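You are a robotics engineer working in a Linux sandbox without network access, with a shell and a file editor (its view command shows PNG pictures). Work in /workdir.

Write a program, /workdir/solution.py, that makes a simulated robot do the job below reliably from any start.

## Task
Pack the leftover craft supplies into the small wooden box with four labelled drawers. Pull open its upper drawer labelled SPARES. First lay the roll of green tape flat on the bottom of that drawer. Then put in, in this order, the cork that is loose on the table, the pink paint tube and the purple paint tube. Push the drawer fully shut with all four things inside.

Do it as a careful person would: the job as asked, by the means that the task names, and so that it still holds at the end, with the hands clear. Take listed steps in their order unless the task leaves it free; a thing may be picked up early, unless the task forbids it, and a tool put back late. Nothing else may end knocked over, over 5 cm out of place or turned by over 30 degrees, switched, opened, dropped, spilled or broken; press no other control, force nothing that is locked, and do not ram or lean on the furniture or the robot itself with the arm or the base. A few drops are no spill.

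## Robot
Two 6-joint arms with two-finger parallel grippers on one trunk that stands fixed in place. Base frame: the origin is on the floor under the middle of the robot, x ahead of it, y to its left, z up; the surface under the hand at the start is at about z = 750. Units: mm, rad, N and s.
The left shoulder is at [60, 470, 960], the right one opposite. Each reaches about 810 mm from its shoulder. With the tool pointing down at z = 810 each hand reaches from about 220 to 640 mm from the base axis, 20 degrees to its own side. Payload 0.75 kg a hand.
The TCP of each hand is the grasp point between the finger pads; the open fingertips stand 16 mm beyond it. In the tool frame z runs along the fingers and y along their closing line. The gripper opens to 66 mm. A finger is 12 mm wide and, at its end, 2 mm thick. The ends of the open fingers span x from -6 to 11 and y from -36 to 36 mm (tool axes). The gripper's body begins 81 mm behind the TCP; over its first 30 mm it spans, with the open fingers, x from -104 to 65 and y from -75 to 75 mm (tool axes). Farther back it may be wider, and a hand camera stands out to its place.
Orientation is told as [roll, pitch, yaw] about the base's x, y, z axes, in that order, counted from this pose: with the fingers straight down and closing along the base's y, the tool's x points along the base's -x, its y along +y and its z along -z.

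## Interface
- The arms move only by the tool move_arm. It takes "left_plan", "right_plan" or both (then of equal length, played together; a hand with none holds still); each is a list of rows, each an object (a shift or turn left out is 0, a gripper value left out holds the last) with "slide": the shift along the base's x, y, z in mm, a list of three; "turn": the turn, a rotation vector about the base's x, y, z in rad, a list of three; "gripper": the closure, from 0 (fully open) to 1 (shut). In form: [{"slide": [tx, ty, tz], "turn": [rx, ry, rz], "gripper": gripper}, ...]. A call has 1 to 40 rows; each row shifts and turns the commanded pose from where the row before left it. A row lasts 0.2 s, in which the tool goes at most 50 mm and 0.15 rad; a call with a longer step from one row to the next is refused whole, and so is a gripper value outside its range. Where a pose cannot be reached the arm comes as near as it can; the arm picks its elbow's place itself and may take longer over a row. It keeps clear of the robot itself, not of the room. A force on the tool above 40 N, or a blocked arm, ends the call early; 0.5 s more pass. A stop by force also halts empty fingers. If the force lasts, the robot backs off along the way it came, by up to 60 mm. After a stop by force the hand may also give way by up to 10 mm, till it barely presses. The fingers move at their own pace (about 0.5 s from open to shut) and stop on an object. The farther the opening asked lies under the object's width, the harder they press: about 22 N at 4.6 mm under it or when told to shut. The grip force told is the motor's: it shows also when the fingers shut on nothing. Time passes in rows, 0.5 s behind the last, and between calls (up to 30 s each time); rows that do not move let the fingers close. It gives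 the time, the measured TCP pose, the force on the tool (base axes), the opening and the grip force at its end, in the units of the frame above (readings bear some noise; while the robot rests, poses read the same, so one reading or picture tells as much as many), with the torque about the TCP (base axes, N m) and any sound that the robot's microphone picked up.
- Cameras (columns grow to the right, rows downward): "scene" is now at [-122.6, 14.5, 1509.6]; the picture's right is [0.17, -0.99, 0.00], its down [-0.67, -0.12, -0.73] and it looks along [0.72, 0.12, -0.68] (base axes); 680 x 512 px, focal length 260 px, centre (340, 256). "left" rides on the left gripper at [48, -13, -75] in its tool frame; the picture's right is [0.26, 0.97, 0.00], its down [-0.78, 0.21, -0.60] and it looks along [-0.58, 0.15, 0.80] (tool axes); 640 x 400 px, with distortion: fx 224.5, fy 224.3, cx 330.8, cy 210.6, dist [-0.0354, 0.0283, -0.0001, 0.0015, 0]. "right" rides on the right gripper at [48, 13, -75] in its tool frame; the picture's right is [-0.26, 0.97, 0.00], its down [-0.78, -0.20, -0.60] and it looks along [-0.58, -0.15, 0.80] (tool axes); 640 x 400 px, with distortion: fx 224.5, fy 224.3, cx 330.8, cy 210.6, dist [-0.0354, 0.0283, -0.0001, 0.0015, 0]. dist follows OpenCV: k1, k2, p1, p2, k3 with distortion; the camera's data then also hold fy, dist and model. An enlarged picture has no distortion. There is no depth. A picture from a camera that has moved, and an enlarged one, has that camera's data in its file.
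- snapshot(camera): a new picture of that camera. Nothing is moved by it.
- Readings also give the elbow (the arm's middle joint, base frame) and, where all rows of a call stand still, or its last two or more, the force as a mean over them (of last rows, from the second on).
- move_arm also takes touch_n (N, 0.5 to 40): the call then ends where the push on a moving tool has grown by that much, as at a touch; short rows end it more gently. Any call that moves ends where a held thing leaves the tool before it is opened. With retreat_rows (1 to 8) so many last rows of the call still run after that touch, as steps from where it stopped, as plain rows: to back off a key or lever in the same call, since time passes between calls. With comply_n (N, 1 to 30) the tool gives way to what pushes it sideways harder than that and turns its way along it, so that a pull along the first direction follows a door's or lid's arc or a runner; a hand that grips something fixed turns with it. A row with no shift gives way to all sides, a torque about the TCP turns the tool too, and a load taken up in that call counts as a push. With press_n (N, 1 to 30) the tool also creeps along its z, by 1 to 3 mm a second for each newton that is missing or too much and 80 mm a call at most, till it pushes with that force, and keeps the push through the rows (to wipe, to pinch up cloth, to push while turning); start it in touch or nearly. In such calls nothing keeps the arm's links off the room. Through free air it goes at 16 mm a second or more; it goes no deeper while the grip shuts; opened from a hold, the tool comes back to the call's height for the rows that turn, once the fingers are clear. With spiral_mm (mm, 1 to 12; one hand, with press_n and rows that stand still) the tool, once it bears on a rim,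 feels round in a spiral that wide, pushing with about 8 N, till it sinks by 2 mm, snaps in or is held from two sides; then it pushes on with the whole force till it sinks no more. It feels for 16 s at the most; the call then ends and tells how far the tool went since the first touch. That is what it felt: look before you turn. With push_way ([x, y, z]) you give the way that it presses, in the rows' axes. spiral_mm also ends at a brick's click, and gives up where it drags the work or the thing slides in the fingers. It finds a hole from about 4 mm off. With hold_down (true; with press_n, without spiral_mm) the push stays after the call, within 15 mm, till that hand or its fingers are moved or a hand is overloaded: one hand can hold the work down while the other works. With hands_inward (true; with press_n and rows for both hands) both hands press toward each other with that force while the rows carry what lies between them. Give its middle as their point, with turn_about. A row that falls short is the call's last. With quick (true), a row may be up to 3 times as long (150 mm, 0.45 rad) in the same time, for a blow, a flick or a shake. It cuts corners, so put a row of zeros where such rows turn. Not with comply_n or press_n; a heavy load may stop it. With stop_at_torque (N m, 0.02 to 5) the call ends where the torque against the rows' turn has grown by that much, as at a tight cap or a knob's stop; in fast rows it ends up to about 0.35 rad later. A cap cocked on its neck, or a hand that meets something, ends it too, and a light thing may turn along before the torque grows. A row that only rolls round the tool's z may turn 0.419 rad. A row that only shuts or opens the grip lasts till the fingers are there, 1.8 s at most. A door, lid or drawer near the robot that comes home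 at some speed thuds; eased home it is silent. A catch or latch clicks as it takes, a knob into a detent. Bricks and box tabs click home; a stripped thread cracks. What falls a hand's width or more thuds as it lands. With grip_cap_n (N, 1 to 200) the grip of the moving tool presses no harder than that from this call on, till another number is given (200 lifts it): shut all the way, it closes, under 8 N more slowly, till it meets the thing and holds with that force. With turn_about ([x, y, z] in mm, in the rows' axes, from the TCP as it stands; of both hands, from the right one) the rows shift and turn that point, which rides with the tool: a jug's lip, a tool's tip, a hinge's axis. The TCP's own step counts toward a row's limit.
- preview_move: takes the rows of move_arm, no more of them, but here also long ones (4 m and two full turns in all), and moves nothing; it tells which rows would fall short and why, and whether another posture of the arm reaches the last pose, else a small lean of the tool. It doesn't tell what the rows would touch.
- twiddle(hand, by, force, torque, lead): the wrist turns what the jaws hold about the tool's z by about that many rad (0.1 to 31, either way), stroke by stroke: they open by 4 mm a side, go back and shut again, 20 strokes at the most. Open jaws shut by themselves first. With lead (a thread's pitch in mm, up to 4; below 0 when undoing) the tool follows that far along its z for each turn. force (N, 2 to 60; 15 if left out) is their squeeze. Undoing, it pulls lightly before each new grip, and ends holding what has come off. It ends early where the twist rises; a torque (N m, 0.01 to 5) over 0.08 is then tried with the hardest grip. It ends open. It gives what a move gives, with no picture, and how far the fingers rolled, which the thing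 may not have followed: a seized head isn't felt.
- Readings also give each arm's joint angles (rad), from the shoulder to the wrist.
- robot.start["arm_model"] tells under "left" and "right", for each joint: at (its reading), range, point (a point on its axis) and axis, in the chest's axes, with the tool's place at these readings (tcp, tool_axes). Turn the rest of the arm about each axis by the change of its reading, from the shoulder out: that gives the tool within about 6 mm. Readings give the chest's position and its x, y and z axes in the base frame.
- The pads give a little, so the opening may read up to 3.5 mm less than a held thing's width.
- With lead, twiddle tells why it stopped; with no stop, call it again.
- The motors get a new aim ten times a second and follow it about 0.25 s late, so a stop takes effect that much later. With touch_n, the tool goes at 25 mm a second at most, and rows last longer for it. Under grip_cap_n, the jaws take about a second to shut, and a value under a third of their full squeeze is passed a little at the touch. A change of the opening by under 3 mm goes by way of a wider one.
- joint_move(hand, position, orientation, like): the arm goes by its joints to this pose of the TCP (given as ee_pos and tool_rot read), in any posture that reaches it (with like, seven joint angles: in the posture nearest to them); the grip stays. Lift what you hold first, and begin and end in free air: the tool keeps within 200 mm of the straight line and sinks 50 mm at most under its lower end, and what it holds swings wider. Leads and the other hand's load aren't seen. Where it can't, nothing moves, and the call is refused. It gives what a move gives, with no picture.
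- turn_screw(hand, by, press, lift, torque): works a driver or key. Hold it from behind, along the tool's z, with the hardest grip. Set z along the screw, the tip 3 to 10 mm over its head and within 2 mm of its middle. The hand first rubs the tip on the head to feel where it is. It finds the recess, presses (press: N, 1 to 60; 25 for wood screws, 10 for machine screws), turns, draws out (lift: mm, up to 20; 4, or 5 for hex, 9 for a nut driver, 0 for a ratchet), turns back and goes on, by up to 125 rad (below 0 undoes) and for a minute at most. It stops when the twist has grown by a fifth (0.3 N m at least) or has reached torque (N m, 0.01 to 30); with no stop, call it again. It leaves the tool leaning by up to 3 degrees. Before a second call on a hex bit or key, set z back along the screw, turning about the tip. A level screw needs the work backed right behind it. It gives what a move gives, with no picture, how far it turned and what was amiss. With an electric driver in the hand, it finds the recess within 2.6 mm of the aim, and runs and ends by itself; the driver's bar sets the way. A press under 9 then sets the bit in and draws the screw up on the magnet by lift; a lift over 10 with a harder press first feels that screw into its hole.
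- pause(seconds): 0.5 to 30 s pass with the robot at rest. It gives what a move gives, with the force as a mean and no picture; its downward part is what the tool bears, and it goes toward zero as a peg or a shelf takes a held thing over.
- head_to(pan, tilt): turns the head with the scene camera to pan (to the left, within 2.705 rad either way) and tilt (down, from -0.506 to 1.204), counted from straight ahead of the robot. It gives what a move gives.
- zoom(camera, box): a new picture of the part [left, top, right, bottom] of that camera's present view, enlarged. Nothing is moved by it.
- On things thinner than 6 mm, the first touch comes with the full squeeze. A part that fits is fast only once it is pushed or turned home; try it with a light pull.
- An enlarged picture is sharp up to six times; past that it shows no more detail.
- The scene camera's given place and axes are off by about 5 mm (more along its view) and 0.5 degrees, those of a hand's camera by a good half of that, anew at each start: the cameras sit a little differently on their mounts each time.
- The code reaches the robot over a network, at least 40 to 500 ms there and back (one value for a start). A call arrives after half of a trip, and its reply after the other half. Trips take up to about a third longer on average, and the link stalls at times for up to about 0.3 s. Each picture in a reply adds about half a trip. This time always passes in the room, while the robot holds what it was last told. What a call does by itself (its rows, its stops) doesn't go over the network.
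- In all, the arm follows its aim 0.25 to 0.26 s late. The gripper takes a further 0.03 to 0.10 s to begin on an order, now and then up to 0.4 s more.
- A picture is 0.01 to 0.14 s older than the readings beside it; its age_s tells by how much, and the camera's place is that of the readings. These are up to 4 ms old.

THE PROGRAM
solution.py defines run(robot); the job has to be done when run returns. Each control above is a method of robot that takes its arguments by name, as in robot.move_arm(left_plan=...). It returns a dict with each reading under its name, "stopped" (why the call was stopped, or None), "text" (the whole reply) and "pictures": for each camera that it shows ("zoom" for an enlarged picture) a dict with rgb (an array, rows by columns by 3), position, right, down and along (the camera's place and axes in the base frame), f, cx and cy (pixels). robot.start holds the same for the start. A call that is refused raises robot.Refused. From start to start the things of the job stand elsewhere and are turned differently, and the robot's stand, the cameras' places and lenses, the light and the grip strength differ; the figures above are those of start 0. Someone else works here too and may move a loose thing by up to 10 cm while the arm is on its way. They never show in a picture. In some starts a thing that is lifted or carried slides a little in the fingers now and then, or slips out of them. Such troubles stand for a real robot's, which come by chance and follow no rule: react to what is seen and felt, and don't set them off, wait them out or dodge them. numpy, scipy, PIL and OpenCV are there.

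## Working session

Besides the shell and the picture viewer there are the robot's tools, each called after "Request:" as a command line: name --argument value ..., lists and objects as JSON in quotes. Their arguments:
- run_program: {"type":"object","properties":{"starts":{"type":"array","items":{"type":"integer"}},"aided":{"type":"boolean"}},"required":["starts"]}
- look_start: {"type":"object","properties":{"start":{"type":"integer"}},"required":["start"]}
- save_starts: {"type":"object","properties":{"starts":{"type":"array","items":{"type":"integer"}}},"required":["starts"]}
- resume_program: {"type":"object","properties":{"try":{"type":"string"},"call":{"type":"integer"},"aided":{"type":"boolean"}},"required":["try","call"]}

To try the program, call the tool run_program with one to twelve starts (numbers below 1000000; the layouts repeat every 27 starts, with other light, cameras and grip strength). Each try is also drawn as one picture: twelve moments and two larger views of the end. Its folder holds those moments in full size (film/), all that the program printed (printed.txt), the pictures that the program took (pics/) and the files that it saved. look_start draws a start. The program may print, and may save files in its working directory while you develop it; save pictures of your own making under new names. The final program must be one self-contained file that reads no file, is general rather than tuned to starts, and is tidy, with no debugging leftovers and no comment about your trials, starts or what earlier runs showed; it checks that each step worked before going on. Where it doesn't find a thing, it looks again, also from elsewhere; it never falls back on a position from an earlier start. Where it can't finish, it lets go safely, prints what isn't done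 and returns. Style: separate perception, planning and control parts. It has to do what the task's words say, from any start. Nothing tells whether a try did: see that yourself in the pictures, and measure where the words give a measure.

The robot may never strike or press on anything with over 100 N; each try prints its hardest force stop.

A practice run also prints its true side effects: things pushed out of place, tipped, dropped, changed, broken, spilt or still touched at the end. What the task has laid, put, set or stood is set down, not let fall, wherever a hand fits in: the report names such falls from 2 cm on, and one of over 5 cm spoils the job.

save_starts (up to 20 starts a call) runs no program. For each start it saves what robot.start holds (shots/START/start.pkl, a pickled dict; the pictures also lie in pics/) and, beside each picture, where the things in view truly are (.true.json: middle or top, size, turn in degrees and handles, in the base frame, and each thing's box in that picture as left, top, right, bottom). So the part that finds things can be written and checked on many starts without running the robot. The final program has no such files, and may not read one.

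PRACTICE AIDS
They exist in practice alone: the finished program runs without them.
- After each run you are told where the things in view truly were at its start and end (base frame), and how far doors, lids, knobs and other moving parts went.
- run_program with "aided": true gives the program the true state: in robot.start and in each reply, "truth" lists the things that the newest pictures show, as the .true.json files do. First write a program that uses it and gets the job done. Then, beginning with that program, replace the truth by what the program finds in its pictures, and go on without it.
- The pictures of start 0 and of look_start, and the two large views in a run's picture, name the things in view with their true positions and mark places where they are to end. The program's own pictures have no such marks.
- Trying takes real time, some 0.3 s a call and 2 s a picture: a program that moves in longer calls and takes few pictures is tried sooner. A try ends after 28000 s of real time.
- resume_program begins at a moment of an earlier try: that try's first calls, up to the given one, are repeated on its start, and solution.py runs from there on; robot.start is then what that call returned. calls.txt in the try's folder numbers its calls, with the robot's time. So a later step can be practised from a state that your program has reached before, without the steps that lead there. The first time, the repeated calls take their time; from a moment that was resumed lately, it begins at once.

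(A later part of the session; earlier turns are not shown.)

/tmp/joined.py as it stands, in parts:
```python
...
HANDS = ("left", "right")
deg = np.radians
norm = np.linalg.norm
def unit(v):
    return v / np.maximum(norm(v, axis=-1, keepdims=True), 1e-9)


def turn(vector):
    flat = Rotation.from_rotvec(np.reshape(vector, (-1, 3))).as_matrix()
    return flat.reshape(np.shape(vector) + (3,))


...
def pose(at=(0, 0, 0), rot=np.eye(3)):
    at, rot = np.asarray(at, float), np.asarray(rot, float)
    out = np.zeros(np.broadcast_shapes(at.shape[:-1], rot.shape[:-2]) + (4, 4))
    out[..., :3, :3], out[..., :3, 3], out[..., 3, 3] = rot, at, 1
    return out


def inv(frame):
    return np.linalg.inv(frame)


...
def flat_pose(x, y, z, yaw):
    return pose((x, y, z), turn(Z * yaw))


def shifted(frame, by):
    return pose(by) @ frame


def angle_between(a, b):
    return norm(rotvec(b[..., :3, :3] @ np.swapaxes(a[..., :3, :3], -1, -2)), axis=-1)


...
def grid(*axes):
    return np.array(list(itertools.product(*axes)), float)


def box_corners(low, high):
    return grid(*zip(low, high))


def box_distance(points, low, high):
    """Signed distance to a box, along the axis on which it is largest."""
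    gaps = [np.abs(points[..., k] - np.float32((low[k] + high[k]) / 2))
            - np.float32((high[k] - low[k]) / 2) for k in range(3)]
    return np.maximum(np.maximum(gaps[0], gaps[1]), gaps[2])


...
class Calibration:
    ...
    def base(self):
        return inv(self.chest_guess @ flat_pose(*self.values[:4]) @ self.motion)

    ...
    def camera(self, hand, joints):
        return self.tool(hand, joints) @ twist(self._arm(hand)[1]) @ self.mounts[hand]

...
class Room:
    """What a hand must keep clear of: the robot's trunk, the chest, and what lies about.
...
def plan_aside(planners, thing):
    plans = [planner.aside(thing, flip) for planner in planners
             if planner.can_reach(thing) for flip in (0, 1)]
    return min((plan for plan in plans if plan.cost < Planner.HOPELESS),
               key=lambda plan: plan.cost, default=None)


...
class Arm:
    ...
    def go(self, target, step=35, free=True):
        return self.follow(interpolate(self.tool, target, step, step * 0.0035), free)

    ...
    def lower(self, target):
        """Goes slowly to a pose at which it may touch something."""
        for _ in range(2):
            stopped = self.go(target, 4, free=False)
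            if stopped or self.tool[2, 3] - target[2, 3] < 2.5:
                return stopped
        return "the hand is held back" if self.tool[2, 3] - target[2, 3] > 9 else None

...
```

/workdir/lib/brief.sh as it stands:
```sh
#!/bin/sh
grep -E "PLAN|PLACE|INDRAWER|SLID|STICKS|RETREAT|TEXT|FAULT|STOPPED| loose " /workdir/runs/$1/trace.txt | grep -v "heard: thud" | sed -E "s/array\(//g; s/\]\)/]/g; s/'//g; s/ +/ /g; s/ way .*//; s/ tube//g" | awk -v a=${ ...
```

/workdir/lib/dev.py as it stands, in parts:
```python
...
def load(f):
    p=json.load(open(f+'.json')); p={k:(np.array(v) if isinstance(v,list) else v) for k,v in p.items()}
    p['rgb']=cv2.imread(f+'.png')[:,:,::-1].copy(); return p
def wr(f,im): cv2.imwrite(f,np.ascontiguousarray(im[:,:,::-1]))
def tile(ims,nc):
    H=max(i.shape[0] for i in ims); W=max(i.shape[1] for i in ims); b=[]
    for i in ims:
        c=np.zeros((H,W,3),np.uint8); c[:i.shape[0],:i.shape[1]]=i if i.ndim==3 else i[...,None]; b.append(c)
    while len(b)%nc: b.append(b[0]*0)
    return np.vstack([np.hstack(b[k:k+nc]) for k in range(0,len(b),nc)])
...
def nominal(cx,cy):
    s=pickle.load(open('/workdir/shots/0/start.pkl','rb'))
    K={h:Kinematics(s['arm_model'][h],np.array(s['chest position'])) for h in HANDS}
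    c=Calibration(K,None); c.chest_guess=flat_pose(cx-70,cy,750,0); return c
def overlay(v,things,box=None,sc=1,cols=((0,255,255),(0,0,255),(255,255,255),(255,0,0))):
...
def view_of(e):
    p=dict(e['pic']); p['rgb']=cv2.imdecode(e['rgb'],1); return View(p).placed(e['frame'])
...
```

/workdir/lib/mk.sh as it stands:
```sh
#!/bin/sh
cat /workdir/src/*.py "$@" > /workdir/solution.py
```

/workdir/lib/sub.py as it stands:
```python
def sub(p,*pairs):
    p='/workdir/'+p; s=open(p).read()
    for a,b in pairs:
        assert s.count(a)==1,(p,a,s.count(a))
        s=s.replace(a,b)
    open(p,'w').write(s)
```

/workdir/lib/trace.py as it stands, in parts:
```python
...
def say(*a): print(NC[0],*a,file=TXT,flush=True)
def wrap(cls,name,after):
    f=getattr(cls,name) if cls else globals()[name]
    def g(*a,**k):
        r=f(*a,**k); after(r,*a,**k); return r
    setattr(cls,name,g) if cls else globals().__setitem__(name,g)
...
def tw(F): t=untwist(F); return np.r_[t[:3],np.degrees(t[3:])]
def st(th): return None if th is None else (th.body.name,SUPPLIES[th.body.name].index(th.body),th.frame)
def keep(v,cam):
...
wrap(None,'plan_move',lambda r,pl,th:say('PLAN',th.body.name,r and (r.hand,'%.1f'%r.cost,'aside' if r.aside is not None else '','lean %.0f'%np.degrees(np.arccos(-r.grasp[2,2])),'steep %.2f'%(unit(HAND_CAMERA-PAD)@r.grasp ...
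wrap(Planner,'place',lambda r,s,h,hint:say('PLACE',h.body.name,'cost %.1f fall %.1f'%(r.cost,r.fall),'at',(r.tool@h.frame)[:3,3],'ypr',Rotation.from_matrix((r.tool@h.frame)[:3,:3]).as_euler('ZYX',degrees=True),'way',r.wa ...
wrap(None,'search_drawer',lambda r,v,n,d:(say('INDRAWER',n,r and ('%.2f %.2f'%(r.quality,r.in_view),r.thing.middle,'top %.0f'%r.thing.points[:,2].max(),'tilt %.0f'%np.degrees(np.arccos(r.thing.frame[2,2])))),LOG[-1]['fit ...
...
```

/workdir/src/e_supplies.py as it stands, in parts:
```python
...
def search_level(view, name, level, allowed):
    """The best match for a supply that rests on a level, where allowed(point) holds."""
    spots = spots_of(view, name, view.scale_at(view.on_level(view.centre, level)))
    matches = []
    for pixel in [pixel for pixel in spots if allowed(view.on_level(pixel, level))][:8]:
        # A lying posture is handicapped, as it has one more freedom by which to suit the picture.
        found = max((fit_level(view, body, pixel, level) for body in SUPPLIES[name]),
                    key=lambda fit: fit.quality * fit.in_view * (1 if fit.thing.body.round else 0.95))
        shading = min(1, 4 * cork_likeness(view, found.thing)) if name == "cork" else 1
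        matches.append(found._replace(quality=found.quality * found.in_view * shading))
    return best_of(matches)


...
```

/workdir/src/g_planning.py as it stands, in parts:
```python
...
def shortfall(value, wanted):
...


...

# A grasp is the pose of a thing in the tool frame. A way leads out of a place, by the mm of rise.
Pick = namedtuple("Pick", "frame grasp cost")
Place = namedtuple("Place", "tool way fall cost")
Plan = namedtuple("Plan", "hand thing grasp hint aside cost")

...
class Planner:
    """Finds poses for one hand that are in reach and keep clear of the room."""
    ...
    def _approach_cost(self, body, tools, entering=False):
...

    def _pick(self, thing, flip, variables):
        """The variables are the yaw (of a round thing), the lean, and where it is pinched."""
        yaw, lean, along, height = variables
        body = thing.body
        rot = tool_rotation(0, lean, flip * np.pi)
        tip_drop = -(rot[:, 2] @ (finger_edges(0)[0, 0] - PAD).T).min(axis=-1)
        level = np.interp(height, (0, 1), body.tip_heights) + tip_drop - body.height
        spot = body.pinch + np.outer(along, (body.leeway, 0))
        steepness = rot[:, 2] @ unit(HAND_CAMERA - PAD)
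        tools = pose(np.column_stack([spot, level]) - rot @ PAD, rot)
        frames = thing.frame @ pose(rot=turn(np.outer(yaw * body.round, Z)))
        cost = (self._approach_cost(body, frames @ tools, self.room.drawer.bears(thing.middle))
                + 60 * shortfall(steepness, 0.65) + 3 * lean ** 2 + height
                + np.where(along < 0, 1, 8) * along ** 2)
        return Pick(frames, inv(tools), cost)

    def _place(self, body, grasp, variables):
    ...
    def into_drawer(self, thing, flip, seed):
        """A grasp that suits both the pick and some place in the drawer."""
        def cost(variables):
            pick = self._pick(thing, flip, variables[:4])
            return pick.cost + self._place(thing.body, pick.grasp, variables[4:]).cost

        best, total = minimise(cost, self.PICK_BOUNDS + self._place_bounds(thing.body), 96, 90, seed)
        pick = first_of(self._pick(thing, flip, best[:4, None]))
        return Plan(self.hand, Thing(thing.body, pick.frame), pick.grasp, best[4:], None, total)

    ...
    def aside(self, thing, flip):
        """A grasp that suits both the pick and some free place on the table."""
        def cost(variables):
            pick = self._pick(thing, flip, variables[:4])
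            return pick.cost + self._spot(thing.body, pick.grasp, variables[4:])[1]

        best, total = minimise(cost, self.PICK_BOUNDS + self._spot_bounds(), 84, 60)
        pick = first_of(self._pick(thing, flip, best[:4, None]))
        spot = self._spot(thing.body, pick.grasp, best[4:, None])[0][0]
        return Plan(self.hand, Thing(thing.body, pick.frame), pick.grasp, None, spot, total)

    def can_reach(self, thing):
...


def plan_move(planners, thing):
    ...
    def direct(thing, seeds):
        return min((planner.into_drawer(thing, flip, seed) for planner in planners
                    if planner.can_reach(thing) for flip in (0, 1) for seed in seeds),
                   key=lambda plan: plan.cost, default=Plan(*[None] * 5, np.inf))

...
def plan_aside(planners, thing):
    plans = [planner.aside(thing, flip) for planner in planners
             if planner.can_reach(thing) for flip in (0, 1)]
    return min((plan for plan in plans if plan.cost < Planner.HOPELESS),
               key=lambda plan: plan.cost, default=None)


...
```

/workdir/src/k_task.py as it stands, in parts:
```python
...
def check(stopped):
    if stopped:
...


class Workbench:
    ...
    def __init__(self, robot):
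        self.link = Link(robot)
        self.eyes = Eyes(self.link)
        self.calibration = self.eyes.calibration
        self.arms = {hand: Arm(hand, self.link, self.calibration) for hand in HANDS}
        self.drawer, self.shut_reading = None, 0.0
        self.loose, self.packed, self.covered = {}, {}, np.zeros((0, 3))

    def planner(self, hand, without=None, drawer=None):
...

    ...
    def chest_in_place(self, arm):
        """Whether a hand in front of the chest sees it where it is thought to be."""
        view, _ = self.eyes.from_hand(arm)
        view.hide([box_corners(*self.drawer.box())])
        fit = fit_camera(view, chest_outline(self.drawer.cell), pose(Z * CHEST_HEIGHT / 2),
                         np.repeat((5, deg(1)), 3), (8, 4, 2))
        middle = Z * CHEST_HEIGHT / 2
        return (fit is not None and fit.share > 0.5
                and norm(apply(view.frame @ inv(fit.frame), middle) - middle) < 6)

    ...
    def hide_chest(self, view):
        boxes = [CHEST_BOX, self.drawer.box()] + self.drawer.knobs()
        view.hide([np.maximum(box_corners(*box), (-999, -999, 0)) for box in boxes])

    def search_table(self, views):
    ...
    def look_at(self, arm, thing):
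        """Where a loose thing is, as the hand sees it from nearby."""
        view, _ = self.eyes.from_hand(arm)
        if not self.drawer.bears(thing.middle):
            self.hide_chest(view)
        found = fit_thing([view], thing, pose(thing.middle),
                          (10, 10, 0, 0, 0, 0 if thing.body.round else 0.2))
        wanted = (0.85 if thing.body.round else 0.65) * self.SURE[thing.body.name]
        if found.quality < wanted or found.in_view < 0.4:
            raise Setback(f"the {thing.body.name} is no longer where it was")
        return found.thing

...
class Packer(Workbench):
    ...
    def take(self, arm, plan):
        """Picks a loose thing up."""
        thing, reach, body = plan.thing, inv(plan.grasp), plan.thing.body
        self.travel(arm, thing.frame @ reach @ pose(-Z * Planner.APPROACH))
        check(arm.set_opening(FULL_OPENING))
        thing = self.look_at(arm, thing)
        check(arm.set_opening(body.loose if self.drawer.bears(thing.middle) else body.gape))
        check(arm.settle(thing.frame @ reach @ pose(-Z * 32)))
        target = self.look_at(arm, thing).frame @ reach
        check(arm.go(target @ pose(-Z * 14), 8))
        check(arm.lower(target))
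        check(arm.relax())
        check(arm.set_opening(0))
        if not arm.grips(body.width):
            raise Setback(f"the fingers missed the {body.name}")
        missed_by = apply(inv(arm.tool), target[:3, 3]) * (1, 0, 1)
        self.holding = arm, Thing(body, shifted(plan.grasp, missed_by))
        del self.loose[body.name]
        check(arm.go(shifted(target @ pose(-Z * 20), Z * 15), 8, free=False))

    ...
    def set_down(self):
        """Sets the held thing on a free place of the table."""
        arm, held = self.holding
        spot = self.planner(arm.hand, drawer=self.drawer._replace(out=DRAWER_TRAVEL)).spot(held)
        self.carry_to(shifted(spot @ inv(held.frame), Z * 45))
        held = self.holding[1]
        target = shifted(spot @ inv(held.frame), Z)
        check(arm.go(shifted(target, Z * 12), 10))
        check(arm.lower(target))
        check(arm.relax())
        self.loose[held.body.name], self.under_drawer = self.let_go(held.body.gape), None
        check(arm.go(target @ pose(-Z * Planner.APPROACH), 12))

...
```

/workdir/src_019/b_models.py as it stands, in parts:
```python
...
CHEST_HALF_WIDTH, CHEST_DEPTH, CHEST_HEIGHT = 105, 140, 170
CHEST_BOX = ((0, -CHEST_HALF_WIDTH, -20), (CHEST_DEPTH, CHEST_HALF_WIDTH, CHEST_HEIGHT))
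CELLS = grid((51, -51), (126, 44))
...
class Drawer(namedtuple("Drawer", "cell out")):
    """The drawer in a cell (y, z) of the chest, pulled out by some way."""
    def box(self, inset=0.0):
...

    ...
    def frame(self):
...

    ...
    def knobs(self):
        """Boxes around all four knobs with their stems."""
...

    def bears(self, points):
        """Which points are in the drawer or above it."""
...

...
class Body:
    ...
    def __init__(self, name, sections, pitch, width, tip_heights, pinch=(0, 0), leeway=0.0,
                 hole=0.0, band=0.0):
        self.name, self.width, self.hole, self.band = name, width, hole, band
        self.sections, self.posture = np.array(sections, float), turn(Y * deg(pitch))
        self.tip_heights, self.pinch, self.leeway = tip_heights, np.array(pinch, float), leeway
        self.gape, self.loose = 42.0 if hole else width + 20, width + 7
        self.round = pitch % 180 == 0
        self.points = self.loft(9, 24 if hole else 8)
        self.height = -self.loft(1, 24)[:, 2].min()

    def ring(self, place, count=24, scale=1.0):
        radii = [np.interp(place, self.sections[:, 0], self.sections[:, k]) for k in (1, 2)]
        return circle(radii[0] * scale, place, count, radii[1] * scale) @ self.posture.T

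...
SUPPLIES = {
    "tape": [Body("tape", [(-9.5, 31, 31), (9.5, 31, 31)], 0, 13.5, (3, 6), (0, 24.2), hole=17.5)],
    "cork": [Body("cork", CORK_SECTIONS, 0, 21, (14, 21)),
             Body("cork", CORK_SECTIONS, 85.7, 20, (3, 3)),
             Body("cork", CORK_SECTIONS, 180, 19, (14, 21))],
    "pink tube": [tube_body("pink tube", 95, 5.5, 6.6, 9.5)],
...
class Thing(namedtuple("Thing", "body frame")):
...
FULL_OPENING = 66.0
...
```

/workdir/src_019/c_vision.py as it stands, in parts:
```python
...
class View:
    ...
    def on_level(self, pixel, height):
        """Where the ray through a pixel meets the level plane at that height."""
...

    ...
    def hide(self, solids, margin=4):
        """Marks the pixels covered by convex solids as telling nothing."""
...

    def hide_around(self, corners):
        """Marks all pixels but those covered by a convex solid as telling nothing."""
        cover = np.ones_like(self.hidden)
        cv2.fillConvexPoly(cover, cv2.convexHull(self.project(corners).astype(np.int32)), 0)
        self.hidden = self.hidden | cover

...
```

View /workdir/view/a.png

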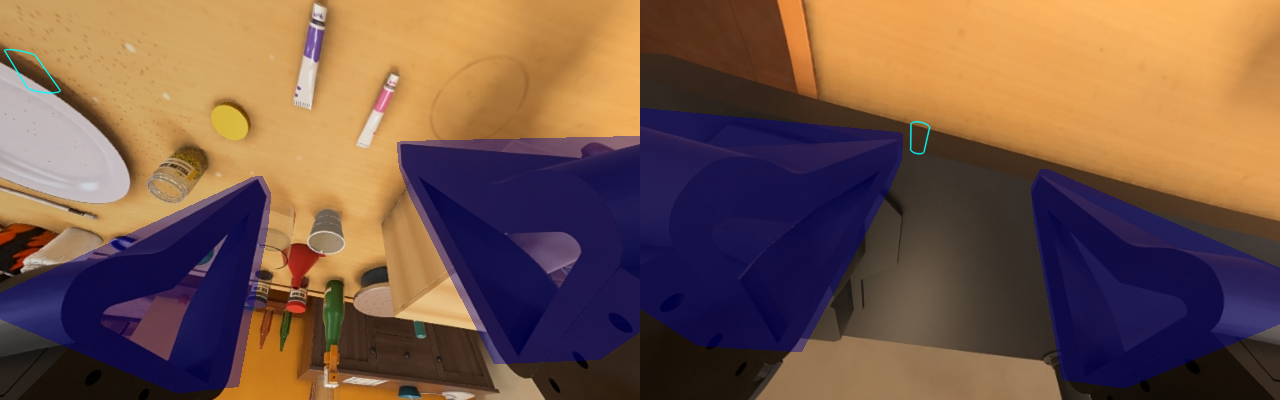

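```bash
cd /workdir; grep -n "hide(\|hide_around(" src/*.py | cut -c1-140; cat > /tmp/ed.py <<'E'
exec(open('lib/sub.py').read())
sub('src/c_vision.py',('''    def hide_around(self, corners):''','''    def hide_boxes(self, boxes):
        """Does the same for boxes, of which parts may lie beside or behind the camera."""
        lattices = [grid(*np.linspace(low, high, 14).T) for low, high in boxes]
        ahead = [points[unit(points - self.frame[:3, 3]) @ self.frame[:3, 2] > 0.38]
                 for points in lattices]
        self.hide(filter(len, ahead))

    def hide_around(self, corners):'''))
sub('src/k_task.py',('''        view.hide([box_corners(*self.drawer.box())])
''','''        view.hide_boxes([self.drawer.box()])
'''),
('''        boxes = [CHEST_BOX, self.drawer.box()] + self.drawer.knobs()
        view.hide([np.maximum(box_corners(*box), (-999, -999, 0)) for box in boxes])
''','''        view.hide_boxes([CHEST_BOX, self.drawer.box()] + self.drawer.knobs())
'''),
('''        wanted = (0.85 if thing.body.round else 0.65) * self.SURE[thing.body.name]
        if found.quality < wanted or found.in_view < 0.4:
''','''        wanted = (0.85 if thing.body.round else 0.65) * self.SURE[thing.body.name]
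        if found.quality < wanted * (0.75 if self.doubts > 1 else 1) or found.in_view < 0.4:
            self.doubts += 1
'''),
('''        self.drawer, self.shut_reading = None, 0.0
''','''        self.drawer, self.shut_reading, self.doubts = None, 0.0, 0
'''),
('''        """Where a loose thing is, as the hand sees it from nearby."""''','''        """Where a loose thing is, seen from nearby; after repeated doubts a poorer match will do."""'''),
('''        thing, reach, body = plan.thing, inv(plan.grasp), plan.thing.body
''','''        thing, reach, body = plan.thing, plan.reach, plan.thing.body
'''),
('''        self.holding = arm, Thing(body, shifted(plan.grasp, missed_by))
''','''        self.holding, self.doubts = (arm, Thing(body, shifted(plan.grasp, missed_by))), 0
'''),
('''        check(arm.go(shifted(target, Z * 12), 10))
        check(arm.lower(target))
''','''        check(arm.go(shifted(target, Z * 20), 10))
        arm.lower(target)
'''))
sub('src/b_models.py',('''CHEST_BOX = ((0, -CHEST_HALF_WIDTH, -20),''','''CHEST_BOX = ((0, -CHEST_HALF_WIDTH, 0),'''),
('''        self.round = pitch % 180 == 0
''','''        self.round, self.skew = pitch % 180 == 0, 0.0
'''),
('''    def ring(self, place''','''    def askew(self):
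        """The body as it is pinched askew, with a wide gape; the closing fingers turn it."""
        other = copy.copy(self)
        other.skew, other.gape = 0.6, min(self.gape + 22, FULL_OPENING)
        return other

    def ring(self, place'''))
sub('src/e_supplies.py',('''    matches = []
    for pixel in [pixel for pixel in spots if allowed(view.on_level(pixel, level))][:8]:
''','''    spots = [pixel for pixel in spots if norm((pixel - view.centre) / view.focal) < 1.2
             and allowed(view.on_level(pixel, level))]
    matches = []
    for pixel in spots[:8]:
'''))
sub('src/g_planning.py',('''# A grasp is the pose of a thing in the tool frame. A way leads out of a place, by the mm of rise.
Pick = namedtuple("Pick", "frame grasp cost")
''','''# A reach is the pose of the tool in the frame of a loose thing, a grasp that of the held thing in
# the tool frame. A way leads out of a place, by the mm of rise.
Pick = namedtuple("Pick", "reach grasp cost")
'''),
('''"hand thing grasp hint aside cost")''','''"hand thing reach grasp hint aside cost")'''),
('''        """The variables are the yaw (of a round thing), the lean, and where it is pinched."""''','''        """The variables are the hand's yaw and lean, and where the thing is pinched."""'''),
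('''        frames = thing.frame @ pose(rot=turn(np.outer(yaw * body.round, Z)))
        cost = (self._approach_cost(body, frames @ tools, self.room.drawer.bears(thing.middle))
                + 60 * shortfall(steepness, 0.65) + 3 * lean ** 2 + height
                + np.where(along < 0, 1, 8) * along ** 2)
        return Pick(frames, inv(tools), cost)
''','''        skew = yaw / 4 * body.skew
        pivot = pose(np.column_stack([spot * (not body.round), level]))
        reach = pivot @ pose(rot=turn(np.outer(yaw if body.round else skew, Z))) @ inv(pivot) @ tools
        cost = (self._approach_cost(body, thing.frame @ reach, self.room.drawer.bears(thing.middle))
                + 60 * shortfall(steepness, 0.65) + 3 * lean ** 2 + height + 30 * skew ** 2
                + np.where(along < 0, 1, 8) * along ** 2)
        return Pick(reach, inv(tools), cost)
'''),
('''        return Plan(self.hand, Thing(thing.body, pick.frame), pick.grasp, best[4:], None, total)''','''        return Plan(self.hand, thing, pick.reach, pick.grasp, best[4:], None, total)'''),
('''        return Plan(self.hand, Thing(thing.body, pick.frame), pick.grasp, None, spot, total)''','''        return Plan(self.hand, thing, pick.reach, pick.grasp, None, spot, total)'''),
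('''default=Plan(*[None] * 5, np.inf))''','''default=Plan(*[None] * 6, np.inf))'''),
('''    plans = [planner.aside(thing, flip) for planner in planners
             if planner.can_reach(thing) for flip in (0, 1)]
    return min((plan for plan in plans if plan.cost < Planner.HOPELESS),
               key=lambda plan: plan.cost, default=None)
''','''    """The plan for moving a loose thing to a handy place, or None."""
    bodies = [thing.body] + [thing.body.askew()] * (not thing.body.round)
    plans = [planner.aside(Thing(body, thing.frame), flip) for planner in planners
             if planner.can_reach(thing) for body in bodies for flip in (0, 1)]
    return min((plan for plan in plans if plan.cost < Planner.HOPELESS),
               key=lambda plan: plan.cost + 5 * plan.thing.body.skew, default=None)
'''))
E
python /tmp/ed.py; grep -n "CHEST_BOX" src/*.py | cut -c1-130
```

```text
src/c_vision.py:57:    def hide(self, solids, margin=4):
src/c_vision.py:65:    def hide_around(self, corners):
src/c_vision.py:252:    placed.hide([box_corners(*Drawer(cell, DRAWER_TRAVEL).box())])
src/h_control.py:153:        view.hide(apply(tool, finger_edges(arm.opening)[:, :4]).reshape(2, -1, 3), 3)
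src/k_task.py:147:        view.hide([box_corners(*self.drawer.box())])
src/k_task.py:158:        view.hide([np.maximum(box_corners(*box), (-999, -999, 0)) for box in boxes])
src/k_task.py:176:                view.hide([self.loose[name].points])
src/k_task.py:223:            view.hide_around(self.drawer.mouth)
src/b_models.py:9:CHEST_BOX = ((0, -CHEST_HALF_WIDTH, 0), (CHEST_DEPTH, CHEST_HALF_WIDTH, CHEST_HEIGHT))
src/g_planning.py:51:        boxes = [CHEST_BOX, self.drawer.box()] + self.drawer.knobs()
src/g_planning.py:58:        over_rim = np.minimum(points[..., 2] - self.drawer.rim, box_distance(points, *CHEST_BOX))
src/k_task.py:157:        view.hide_boxes([CHEST_BOX, self.drawer.box()] + self.drawer.knobs())
```

```bash
cd /workdir; cat > /tmp/ed.py <<'E'
exec(open('lib/sub.py').read())
sub('src/b_models.py',('''        other.skew, other.gape = 0.6, min(self.gape + 22, FULL_OPENING)
''','''        other.skew, other.gape, other.loose = 0.6, self.gape + 22, self.gape + 22
'''))
sub('lib/trace.py',('''SUPPLIES[th.body.name].index(th.body)''','''[b.height for b in SUPPLIES[th.body.name]].index(th.body.height)'''),
('''wrap(Planner,'place',''','''wrap(None,'plan_aside',lambda r,pl,th:say('ASIDE',th.body.name,r and (r.hand,'%.1f'%r.cost,'skew %.0f'%np.degrees(angle_between(r.reach,inv(r.grasp))),'lean %.0f'%np.degrees(np.arccos(-r.grasp[2,2])))))
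wrap(Planner,'place','''))
sub('lib/brief.sh',('PLAN|','PLAN|ASIDE|'))
E
python /tmp/ed.py; cat > lib/feas.py <<'E'
exec(open('lib/dev.py').read())
import time
mode=sys.argv[1]; r=np.random.default_rng(int(sys.argv[2])); bad=0; N=int(sys.argv[3]); t=time.time()
fixed=[(600,50,'cork',1,-52,37,-81),(650,50,'pink tube',0,-43,-145,129),(600,50,'pink tube',0,70,-199,-45)] if mode=='drop' else []
for i in range(N):
    cx,cy=[(600,0),(600,50),(600,50),(600,100),(650,50),(650,100),(550,50)][r.integers(7)]
    while 1:
        if mode=='move':
            n=r.choice(['pink tube','pink tube','purple tube','cork','tape']); k=0; a=r.uniform(0,7); d=r.uniform(50,100)
            x,y={'pink tube':(-48,-200),'purple tube':(-78,-291),'cork':(r.uniform(-120,-45),r.uniform(30,150)),'tape':(r.uniform(-200,-150),r.uniform(100,220))}[n]+d*np.array([np.cos(a),np.sin(a)]); yaw=r.uniform(-20,20)
        else:
            n=r.choice(['pink tube','cork']); k=int(n=='cork'); x,y=r.uniform(-200,40),r.uniform(-260,200); yaw=r.uniform(-180,180)
        if i<len(fixed): cx,cy,n,k,x,y,yaw=fixed[i]
        b=SUPPLIES[n][k]; th=Thing(b,flat_pose(x,y,b.height,deg(yaw)))
        if box_distance(th.points,(0,-105,-50),(140,105,170)).min()>8: break
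    cal=nominal(cx,cy); room=Room(cal.base(),Drawer(CELLS[2],14.),[],[],np.zeros((0,3)))
    p=plan_aside([Planner(h,cal,room) for h in HANDS],th)
    if p is None or i<len(fixed): print(mode,cx,cy,n,'%.0f %.0f yaw %.0f'%(x,y,yaw),p and '%.0f skew %.0f'%(p.cost,np.degrees(angle_between(p.reach,inv(p.grasp)))),flush=True)
    bad+=p is None
print(mode,'none',bad,'of',N,'%.0f s'%(time.time()-t))
E
export OMP_NUM_THREADS=1; python lib/feas.py move 0 70 > /tmp/fa.txt 2>&1 & python lib/feas.py drop 0 60 > /tmp/fb.txt 2>&1; wait; cat /tmp/fa.txt /tmp/fb.txt
```

```text
move none 0 of 70 75 s
drop 600 50 cork -52 37 yaw -81 None
drop 650 50 pink tube -43 -145 yaw 129 15 skew 29
drop 600 50 pink tube 70 -199 yaw -45 17 skew 34
drop none 1 of 60 89 s
```

```bash
cd /workdir; sed -i 's/other.skew, other.gape, other.loose = 0.6, /other.skew, other.gape, other.loose = 0.85, /' src/b_models.py; OMP_NUM_THREADS=1 python lib/feas.py drop 0 3; cat > /tmp/v.py <<'E'
exec(open('lib/dev.py').read())
ims=[]
for d,n in (('020_start121',196),('020_start123',39),('020_start112',251)):
    L=pickle.load(open('runs/'+d+'/log.pkl','rb')); e=min([e for e in L if e['cam']!='zoom'],key=lambda e:abs(e['n']-n)); v=view_of(e); dr=Drawer(*e['drawer'])
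    v.hide_boxes([dr.box()] if n==39 else [CHEST_BOX,dr.box()]+dr.knobs()); ims.append(cv2.resize(overlay(v,[]),None,fx=.6,fy=.6))
wr('view/a.png',tile(ims,3))
E
python /tmp/v.py
```

```text
drop 600 50 cork -52 37 yaw -81 36 skew 47
drop 650 50 pink tube -43 -145 yaw 129 15 skew 32
drop 600 50 pink tube 70 -199 yaw -45 16 skew 36
drop none 0 of 3 5 s
```

View /workdir/view/a.png

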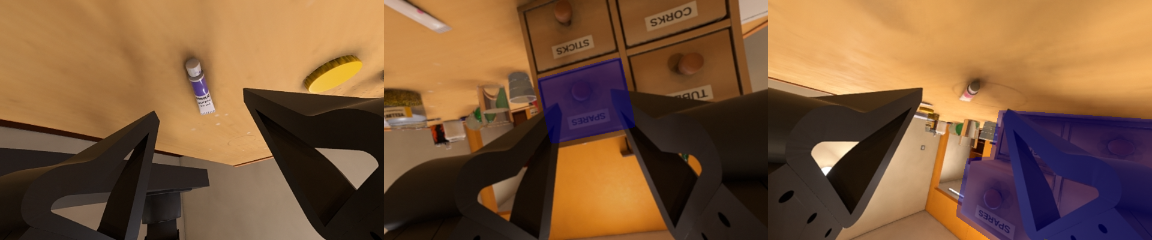

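```bash
cd /workdir; lib/mk.sh lib/trace.py lib/faults.py; python -c "import ast;ast.parse(open('solution.py').read())"; grep -n "skew" solution.py | head -20 | cut -c1-120
```

```text
257:        self.round, self.skew = pitch % 180 == 0, 0.0
261:    def askew(self):
262:        """The body as it is pinched askew, with a wide gape; the closing fingers turn it."""
264:        other.skew, other.gape, other.loose = 0.85, self.gape + 22, self.gape + 22
1098:        skew = yaw / 4 * body.skew
1100:        reach = pivot @ pose(rot=turn(np.outer(yaw if body.round else skew, Z))) @ inv(pivot) @ tools
1102:                + 60 * shortfall(steepness, 0.65) + 3 * lean ** 2 + height + 30 * skew ** 2
1213:    bodies = [thing.body] + [thing.body.askew()] * (not thing.body.round)
1217:               key=lambda plan: plan.cost + 5 * plan.thing.body.skew, default=None)
1892:wrap(None,'plan_aside',lambda r,pl,th:say('ASIDE',th.body.name,r and (r.hand,'%.1f'%r.cost,'skew %.0f'%np.degrees(a
```

Request:
run_program --starts '[114,112,121,123,125,126,127,128]' --aided true

```text
start 114: the program ran to its end; ended at 663 s after 358 calls; force stops 0; side effects: none; picture: runs/021_start114/film.png
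truly, at the start (base frame, mm): spares drawer middle [644.0, -1.0, 867.0], slid to 0.0 (shut 0.0, open 95.0); insulating tape middle [393.0, 269.0, 759.0], turned 14.0 degrees; bottle cork middle [468.0, 160.0, 766.0], turned 126.0 degrees; pink paint tube middle [534.0, -149.0, 754.0], turned -90.0 degrees; purple paint tube middle [503.0, -240.0, 755.0], turned -90.0 degrees; pink paint tube cap middle [490.0, -149.0, 757.0], turned -90.0 degrees; purple paint tube cap middle [459.0, -240.0, 758.0], turned -90.0 degrees; tubes drawer middle [644.0, 101.0, 867.0], slid to 0.0 (shut 0.0, open 95.0)
truly, at the end (base frame, mm): spares drawer middle [638.0, 1.0, 867.0], slid to -0.0 (shut 0.0, open 95.0); insulating tape middle [628.0, 3.0, 854.0], turned 89.0 degrees; bottle cork middle [628.0, 4.0, 868.0], turned -3.0 degrees
truly, parts that move: spares drawer slides from 0 (shut) to 95 (open) mm: 0 at the start, 0 to 95 on the way, -0 at the end; tubes drawer slides from 0 (shut) to 95 (open) mm: 0 at the start, 0 to 0.1 on the way, 0 at the end; small-tools drawer slides from 0 (shut) to 320 (open) mm: 0 at the start, 0 to 0 on the way, 0 at the end; kitchen scale tare button slides from 0 (shut) to 2 (open) mm: -0 at the start, -0 to -0 on the way, -0 at the end; corks drawer slides from 0 (shut) to 95 (open) mm: 0 at the start, 0 to 0.1 on the way, 0.1 at the end; sticks drawer slides from 0 (shut) to 95 (open) mm: 0 at the start, 0 to 0.2 on the way, 0.2 at the end; dial turns from 0 (shut) to 355 (open) degrees: 0 at the start, 0 to 0 on the way, 0 at the end; paper drawer slides from 0 (shut) to 320 (open) mm: 0 at the start, 0 to 0 on the way, 0 at the end
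drop tape [-65. -37. 221.]
looking again: the tape has left the fingers
drop cork [-75.  38. 212.]
looking again: the cork has left the fingers
drop pink tube [ -81. -196.  101.]
looking again: the pink tube has left the fingers
drop purple tube [ -93. -143.  213.]
looking again: the purple tube has left the fingers
Done: all four things are in the drawer, and it is shut.
real 1169 s, cpu 173 s

start 112: the program ran to its end; ended at 623 s after 336 calls; force stops 0; side effects: none; picture: runs/021_start112/film.png
truly, at the start (base frame, mm): spares drawer middle [644.0, 49.0, 867.0], slid to 0.0 (shut 0.0, open 95.0); insulating tape middle [308.0, 203.0, 759.0], turned -8.0 degrees; bottle cork middle [515.0, 139.0, 766.0], turned -130.0 degrees; pink paint tube middle [534.0, -99.0, 754.0], turned -90.0 degrees; purple paint tube middle [504.0, -190.0, 755.0], turned -90.0 degrees; purple paint tube cap middle [459.0, -190.0, 758.0], turned -90.0 degrees; pink paint tube cap middle [490.0, -99.0, 757.0], turned -90.0 degrees; tubes drawer middle [644.0, 151.0, 867.0], slid to 0.0 (shut 0.0, open 95.0); kitchen scale tare button middle [572.0, 320.0, 769.0], slid to -0.0 (shut 0.0, open 2.0); mini drawer chest middle [650.0, 100.0, 835.0], turned -90.0 degrees
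truly, at the end (base frame, mm): spares drawer middle [645.0, 48.0, 867.0], slid to 0.0 (shut 0.0, open 95.0); insulating tape middle [627.0, 44.0, 854.0], turned -98.0 degrees; bottle cork middle [626.0, 42.0, 861.0], turned -21.0 degrees
truly, parts that move: spares drawer slides from 0 (shut) to 95 (open) mm: 0 at the start, 0 to 93.3 on the way, 0 at the end; tubes drawer slides from 0 (shut) to 95 (open) mm: 0 at the start, 0 to 0.1 on the way, 0 at the end; kitchen scale tare button slides from 0 (shut) to 2 (open) mm: -0 at the start, -0 to -0 on the way, -0 at the end; small-tools drawer slides from 0 (shut) to 320 (open) mm: 0 at the start, 0 to 0 on the way, 0 at the end; corks drawer slides from 0 (shut) to 95 (open) mm: 0 at the start, 0 to 0 on the way, 0 at the end; sticks drawer slides from 0 (shut) to 95 (open) mm: 0 at the start, 0 to 0 on the way, 0 at the end; dial turns from 0 (shut) to 355 (open) degrees: 0 at the start, 0 to 0 on the way, 0 at the end; paper drawer slides from 0 (shut) to 320 (open) mm: 0 at the start, 0 to 0 on the way, 0 at the end
drop cork [-94.  48. 121.]
looking again: the cork has left the fingers
drop pink tube [-149. -182.  124.]
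looking again: the pink tube has left the fingers
Done: all four things are in the drawer, and it is shut.
real 1118 s, cpu 153 s

start 121: the program ran to its end; ended at 519 s after 273 calls; force stops 0; side effects: none; picture: runs/021_start121/film.png
truly, at the start (base frame, mm): spares drawer middle [594.0, -1.0, 867.0], slid to 0.0 (shut 0.0, open 95.0); insulating tape middle [275.0, 202.0, 759.0], turned -91.0 degrees; bottle cork middle [411.0, 269.0, 766.0], turned -74.0 degrees; pink paint tube middle [484.0, -149.0, 754.0], turned -90.0 degrees; purple paint tube middle [453.0, -240.0, 755.0], turned -90.0 degrees; pink paint tube cap middle [440.0, -149.0, 757.0], turned -90.0 degrees; purple paint tube cap middle [409.0, -240.0, 758.0], turned -90.0 degrees; tubes drawer middle [594.0, 101.0, 867.0], slid to 0.0 (shut 0.0, open 95.0); mini drawer chest middle [600.0, 50.0, 835.0], turned -90.0 degrees; kitchen scale tare button middle [522.0, 270.0, 769.0], slid to -0.0 (shut 0.0, open 2.0); corks drawer middle [594.0, 101.0, 785.0], slid to 0.0 (shut 0.0, open 95.0)
truly, at the end (base frame, mm): spares drawer middle [594.0, 0.0, 867.0], slid to -0.0 (shut 0.0, open 95.0); insulating tape middle [576.0, -3.0, 854.0], turned -68.0 degrees; bottle cork middle [575.0, -1.0, 862.0], turned 80.0 degrees; pink paint tube middle [593.0, 35.0, 852.0], turned 94.0 degrees; yellow sand jar lid middle [545.0, -325.0, 755.0], turned -90.0 degrees
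truly, parts that move: spares drawer slides from 0 (shut) to 95 (open) mm: 0 at the start, 0 to 93.1 on the way, -0 at the end; tubes drawer slides from 0 (shut) to 95 (open) mm: 0 at the start, 0 to 0 on the way, 0 at the end; kitchen scale tare button slides from 0 (shut) to 2 (open) mm: -0 at the start, -0 to -0 on the way, -0 at the end; corks drawer slides from 0 (shut) to 95 (open) mm: 0 at the start, 0 to 0 on the way, 0 at the end; sticks drawer slides from 0 (shut) to 95 (open) mm: 0 at the start, 0 to 0 on the way, 0 at the end; dial turns from 0 (shut) to 355 (open) degrees: 0 at the start, 0 to 0 on the way, 0 at the end
drop cork [-59.  77. 209.]
looking again: the cork has left the fingers
drop purple tube [ -96. -237.  225.]
looking again: the purple tube has left the fingers
Done: all four things are in the drawer, and it is shut.
real 927 s, cpu 96 s

start 123: the program ran to its end; ended at 729 s after 372 calls; force stops 1, the hardest at 40 N; side effects: none; picture: runs/021_start123/film.png
truly, at the start (base frame, mm): spares drawer middle [594.0, -1.0, 867.0], slid to 0.0 (shut 0.0, open 95.0); insulating tape middle [288.0, 217.0, 759.0], turned -61.0 degrees; bottle cork middle [490.0, 179.0, 766.0], turned -50.0 degrees; pink paint tube middle [484.0, -149.0, 754.0], turned -90.0 degrees; purple paint tube middle [453.0, -240.0, 755.0], turned -90.0 degrees; pink paint tube cap middle [440.0, -149.0, 757.0], turned -90.0 degrees; purple paint tube cap middle [409.0, -240.0, 758.0], turned -90.0 degrees; tubes drawer middle [594.0, 101.0, 867.0], slid to 0.0 (shut 0.0, open 95.0); mini drawer chest middle [600.0, 50.0, 835.0], turned -90.0 degrees; kitchen scale tare button middle [522.0, 270.0, 769.0], slid to -0.0 (shut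 0.0, open 2.0); corks drawer middle [594.0, 101.0, 785.0], slid to 0.0 (shut 0.0, open 95.0)
truly, at the end (base frame, mm): spares drawer middle [595.0, -1.0, 867.0], slid to -0.0 (shut 0.0, open 95.0); insulating tape middle [587.0, 0.0, 854.0], turned 60.0 degrees; bottle cork middle [587.0, -5.0, 860.0], turned 35.0 degrees; pink paint tube middle [611.0, -28.0, 871.0], turned -98.0 degrees; purple paint tube middle [602.0, 21.0, 869.0], turned -85.0 degrees
truly, parts that move: spares drawer slides from 0 (shut) to 95 (open) mm: 0 at the start, 0 to 93.4 on the way, -0 at the end; tubes drawer slides from 0 (shut) to 95 (open) mm: 0 at the start, 0 to 0 on the way, 0 at the end; kitchen scale tare button slides from 0 (shut) to 2 (open) mm: -0 at the start, -0 to -0 on the way, -0 at the end; corks drawer slides from 0 (shut) to 95 (open) mm: 0 at the start, 0 to 0.1 on the way, 0 at the end; sticks drawer slides from 0 (shut) to 95 (open) mm: 0 at the start, 0 to 0 on the way, 0 at the end; dial turns from 0 (shut) to 355 (open) degrees: 0 at the start, 0 to 0 on the way, 0 at the end; banding wheel plate turns from 0 (shut) to 360 (open) degrees: -0 at the start, -0 to -0 on the way, -0 at the end
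drop tape [-136.   49.  217.]
looking again: the tape has left the fingers
drop cork [-42.  24. 224.]
looking again: the cork has left the fingers
looking again: the fingers missed the cork
looking again: the fingers missed the cork
looking again: the fingers missed the cork
202 STOPPED set_down<pack
drop pink tube [-93. -71. 229.]
looking again: the pink tube has left the fingers
drop purple tube [ -87. -182.  168.]
looking again: the purple tube has left the fingers
Done: all four things are in the drawer, and it is shut.
real 1250 s, cpu 169 s

start 125: the program ran to its end; ended at 556 s after 308 calls; force stops 0; side effects: none; picture: runs/021_start125/film.png
truly, at the start (base frame, mm): spares drawer middle [594.0, -1.0, 867.0], slid to 0.0 (shut 0.0, open 95.0); insulating tape middle [262.0, 295.0, 759.0], turned 166.0 degrees; bottle cork middle [460.0, 95.0, 766.0], turned 68.0 degrees; pink paint tube middle [484.0, -149.0, 754.0], turned -90.0 degrees; purple paint tube middle [453.0, -240.0, 755.0], turned -90.0 degrees; pink paint tube cap middle [440.0, -149.0, 757.0], turned -90.0 degrees; purple paint tube cap middle [409.0, -240.0, 758.0], turned -90.0 degrees; tubes drawer middle [594.0, 101.0, 867.0], slid to 0.0 (shut 0.0, open 95.0); mini drawer chest middle [600.0, 50.0, 835.0], turned -90.0 degrees; kitchen scale tare button middle [522.0, 270.0, 769.0], slid to -0.0 (shut 0.0, open 2.0)
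truly, at the end (base frame, mm): spares drawer middle [595.0, 0.0, 867.0], slid to 0.0 (shut 0.0, open 95.0); insulating tape middle [587.0, -2.0, 854.0], turned -58.0 degrees; bottle cork middle [592.0, -2.0, 860.0], turned 17.0 degrees; purple paint tube middle [585.0, 33.0, 867.0], turned 87.0 degrees; yellow sand jar lid middle [545.0, -325.0, 755.0], turned -90.0 degrees; kitchen scale tare button middle [522.0, 270.0, 769.0], slid to -0.0 (shut 0.0, open 2.0)
truly, parts that move: spares drawer slides from 0 (shut) to 95 (open) mm: 0 at the start, 0 to 95 on the way, 0 at the end; tubes drawer slides from 0 (shut) to 95 (open) mm: 0 at the start, 0 to 0.2 on the way, 0.2 at the end; kitchen scale tare button slides from 0 (shut) to 2 (open) mm: -0 at the start, -0 to -0 on the way, -0 at the end; corks drawer slides from 0 (shut) to 95 (open) mm: 0 at the start, 0 to 0 on the way, 0 at the end; sticks drawer slides from 0 (shut) to 95 (open) mm: 0 at the start, 0 to 0 on the way, 0 at the end; dial turns from 0 (shut) to 355 (open) degrees: 0 at the start, 0 to 0 on the way, 0 at the end
looking again: the tape is no longer where it was
drop pink tube [ -81. -103.  228.]
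looking again: the pink tube has left the fingers
drop purple tube [ -87. -181.  232.]
looking again: the purple tube has left the fingers
Done: all four things are in the drawer, and it is shut.
real 1026 s, cpu 98 s

start 126: the program ran to its end; ended at 420 s after 208 calls; force stops 0; side effects: none; picture: runs/021_start126/film.png
truly, at the start (base frame, mm): spares drawer middle [594.0, -1.0, 867.0], slid to 0.0 (shut 0.0, open 95.0); insulating tape middle [414.0, 205.0, 759.0], turned 99.0 degrees; bottle cork middle [319.0, 160.0, 766.0], turned 73.0 degrees; pink paint tube middle [484.0, -149.0, 754.0], turned -90.0 degrees; purple paint tube middle [453.0, -240.0, 755.0], turned -90.0 degrees; tubes drawer middle [594.0, 101.0, 867.0], slid to 0.0 (shut 0.0, open 95.0); pink paint tube cap middle [440.0, -149.0, 757.0], turned -90.0 degrees; purple paint tube cap middle [409.0, -240.0, 758.0], turned -90.0 degrees; mini drawer chest middle [600.0, 50.0, 835.0], turned -90.0 degrees; kitchen scale tare button middle [522.0, 270.0, 769.0], slid to -0.0 (shut 0.0, open 2.0)
truly, at the end (base frame, mm): spares drawer middle [608.0, 1.0, 867.0], slid to 0.0 (shut 0.0, open 95.0); insulating tape middle [590.0, -3.0, 854.0], turned 87.0 degrees; bottle cork middle [595.0, -6.0, 860.0], turned -95.0 degrees; pink paint tube middle [615.0, 20.0, 867.0], turned -72.0 degrees; purple paint tube middle [597.0, 35.0, 853.0], turned 102.0 degrees; yellow sand jar lid middle [545.0, -325.0, 755.0], turned -90.0 degrees
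truly, parts that move: spares drawer slides from 0 (shut) to 95 (open) mm: 0 at the start, 0 to 94.8 on the way, 0 at the end; tubes drawer slides from 0 (shut) to 95 (open) mm: 0 at the start, 0 to 0.1 on the way, 0.1 at the end; kitchen scale tare button slides from 0 (shut) to 2 (open) mm: -0 at the start, -0 to -0 on the way, -0 at the end; corks drawer slides from 0 (shut) to 95 (open) mm: 0 at the start, 0 to 0.1 on the way, 0.1 at the end; sticks drawer slides from 0 (shut) to 95 (open) mm: 0 at the start, 0 to 0 on the way, 0 at the end; dial turns from 0 (shut) to 355 (open) degrees: 0 at the start, 0 to 0 on the way, 0 at the end
Done: all four things are in the drawer, and it is shut.
real 786 s, cpu 58 s

start 127: the program ran to its end; ended at 411 s after 209 calls; force stops 0; side effects: none; picture: runs/021_start127/film.png
truly, at the start (base frame, mm): spares drawer middle [594.0, 49.0, 867.0], slid to 0.0 (shut 0.0, open 95.0); insulating tape middle [281.0, 313.0, 759.0], turned -58.0 degrees; bottle cork middle [418.0, 349.0, 766.0], turned 27.0 degrees; pink paint tube middle [484.0, -99.0, 754.0], turned -90.0 degrees; purple paint tube middle [454.0, -190.0, 755.0], turned -90.0 degrees; pink paint tube cap middle [440.0, -99.0, 757.0], turned -90.0 degrees; purple paint tube cap middle [409.0, -190.0, 758.0], turned -90.0 degrees; tubes drawer middle [594.0, 151.0, 867.0], slid to 0.0 (shut 0.0, open 95.0); mini drawer chest middle [600.0, 100.0, 835.0], turned -90.0 degrees
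truly, at the end (base frame, mm): spares drawer middle [579.0, 49.0, 867.0], slid to 14.4 (shut 0.0, open 95.0); insulating tape middle [561.0, 44.0, 854.0], turned 140.0 degrees; pink paint tube middle [484.0, -99.0, 754.0], turned -90.0 degrees; purple paint tube middle [454.0, -190.0, 755.0], turned -90.0 degrees; kitchen scale tare button middle [522.0, 321.0, 769.0], slid to -0.0 (shut 0.0, open 2.0)
truly, parts that move: spares drawer slides from 0 (shut) to 95 (open) mm: 0 at the start, 0 to 93.7 on the way, 14.4 at the end; tubes drawer slides from 0 (shut) to 95 (open) mm: 0 at the start, 0 to 0.1 on the way, 0.1 at the end; kitchen scale tare button slides from 0 (shut) to 2 (open) mm: -0 at the start, -0 to -0 on the way, -0 at the end; corks drawer slides from 0 (shut) to 95 (open) mm: 0 at the start, 0 to 0.1 on the way, 0.1 at the end; sticks drawer slides from 0 (shut) to 95 (open) mm: 0 at the start, 0 to 0 on the way, 0 at the end; dial turns from 0 (shut) to 355 (open) degrees: 0 at the start, 0 to 0 on the way, 0 at the end
looking again: the tape is no longer where it was
drop tape [-152.  208.  125.]
looking again: the tape has left the fingers
drop cork [-87. -36. 222.]
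looking again: the cork has left the fingers
Stopped, as the cork was not found within reach. Not done: the cork is not in the drawer; the pink tube is not in the drawer; the purple tube is not in the drawer; the drawer is not shut
real 746 s, cpu 75 s

start 128: the program ran to its end; ended at 348 s after 199 calls; force stops 0; side effects: none; picture: runs/021_start128/film.png
truly, at the start (base frame, mm): spares drawer middle [594.0, -1.0, 867.0], slid to 0.0 (shut 0.0, open 95.0); insulating tape middle [256.0, 243.0, 759.0], turned -171.0 degrees; bottle cork middle [438.0, 240.0, 766.0], turned -25.0 degrees; pink paint tube middle [484.0, -149.0, 754.0], turned -90.0 degrees; purple paint tube middle [453.0, -240.0, 755.0], turned -90.0 degrees; tubes drawer middle [594.0, 101.0, 867.0], slid to 0.0 (shut 0.0, open 95.0); pink paint tube cap middle [440.0, -149.0, 757.0], turned -90.0 degrees; purple paint tube cap middle [409.0, -240.0, 758.0], turned -90.0 degrees; kitchen scale tare button middle [522.0, 270.0, 769.0], slid to -0.0 (shut 0.0, open 2.0); mini drawer chest middle [600.0, 50.0, 835.0], turned -90.0 degrees; corks drawer middle [594.0, 101.0, 785.0], slid to 0.0 (shut 0.0, open 95.0); sticks drawer middle [594.0, -1.0, 785.0], slid to 0.0 (shut 0.0, open 95.0)
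truly, at the end (base frame, mm): spares drawer middle [595.0, -1.0, 867.0], slid to -0.0 (shut 0.0, open 95.0); insulating tape middle [588.0, -9.0, 854.0], turned -149.0 degrees; bottle cork middle [589.0, -4.0, 860.0], turned -138.0 degrees; purple paint tube middle [606.0, 31.0, 855.0], turned 89.0 degrees; yellow sand jar lid middle [545.0, -325.0, 755.0], turned -90.0 degrees
truly, parts that move: spares drawer slides from 0 (shut) to 95 (open) mm: 0 at the start, 0 to 92.8 on the way, -0 at the end; tubes drawer slides from 0 (shut) to 95 (open) mm: 0 at the start, 0 to 0.1 on the way, 0.1 at the end; kitchen scale tare button slides from 0 (shut) to 2 (open) mm: -0 at the start, -0 to -0 on the way, -0 at the end; corks drawer slides from 0 (shut) to 95 (open) mm: 0 at the start, 0 to 0 on the way, 0 at the end; sticks drawer slides from 0 (shut) to 95 (open) mm: 0 at the start, 0 to 0 on the way, 0 at the end; dial turns from 0 (shut) to 355 (open) degrees: 0 at the start, 0 to 0 on the way, 0 at the end
Done: all four things are in the drawer, and it is shut.
real 684 s, cpu 46 s
```

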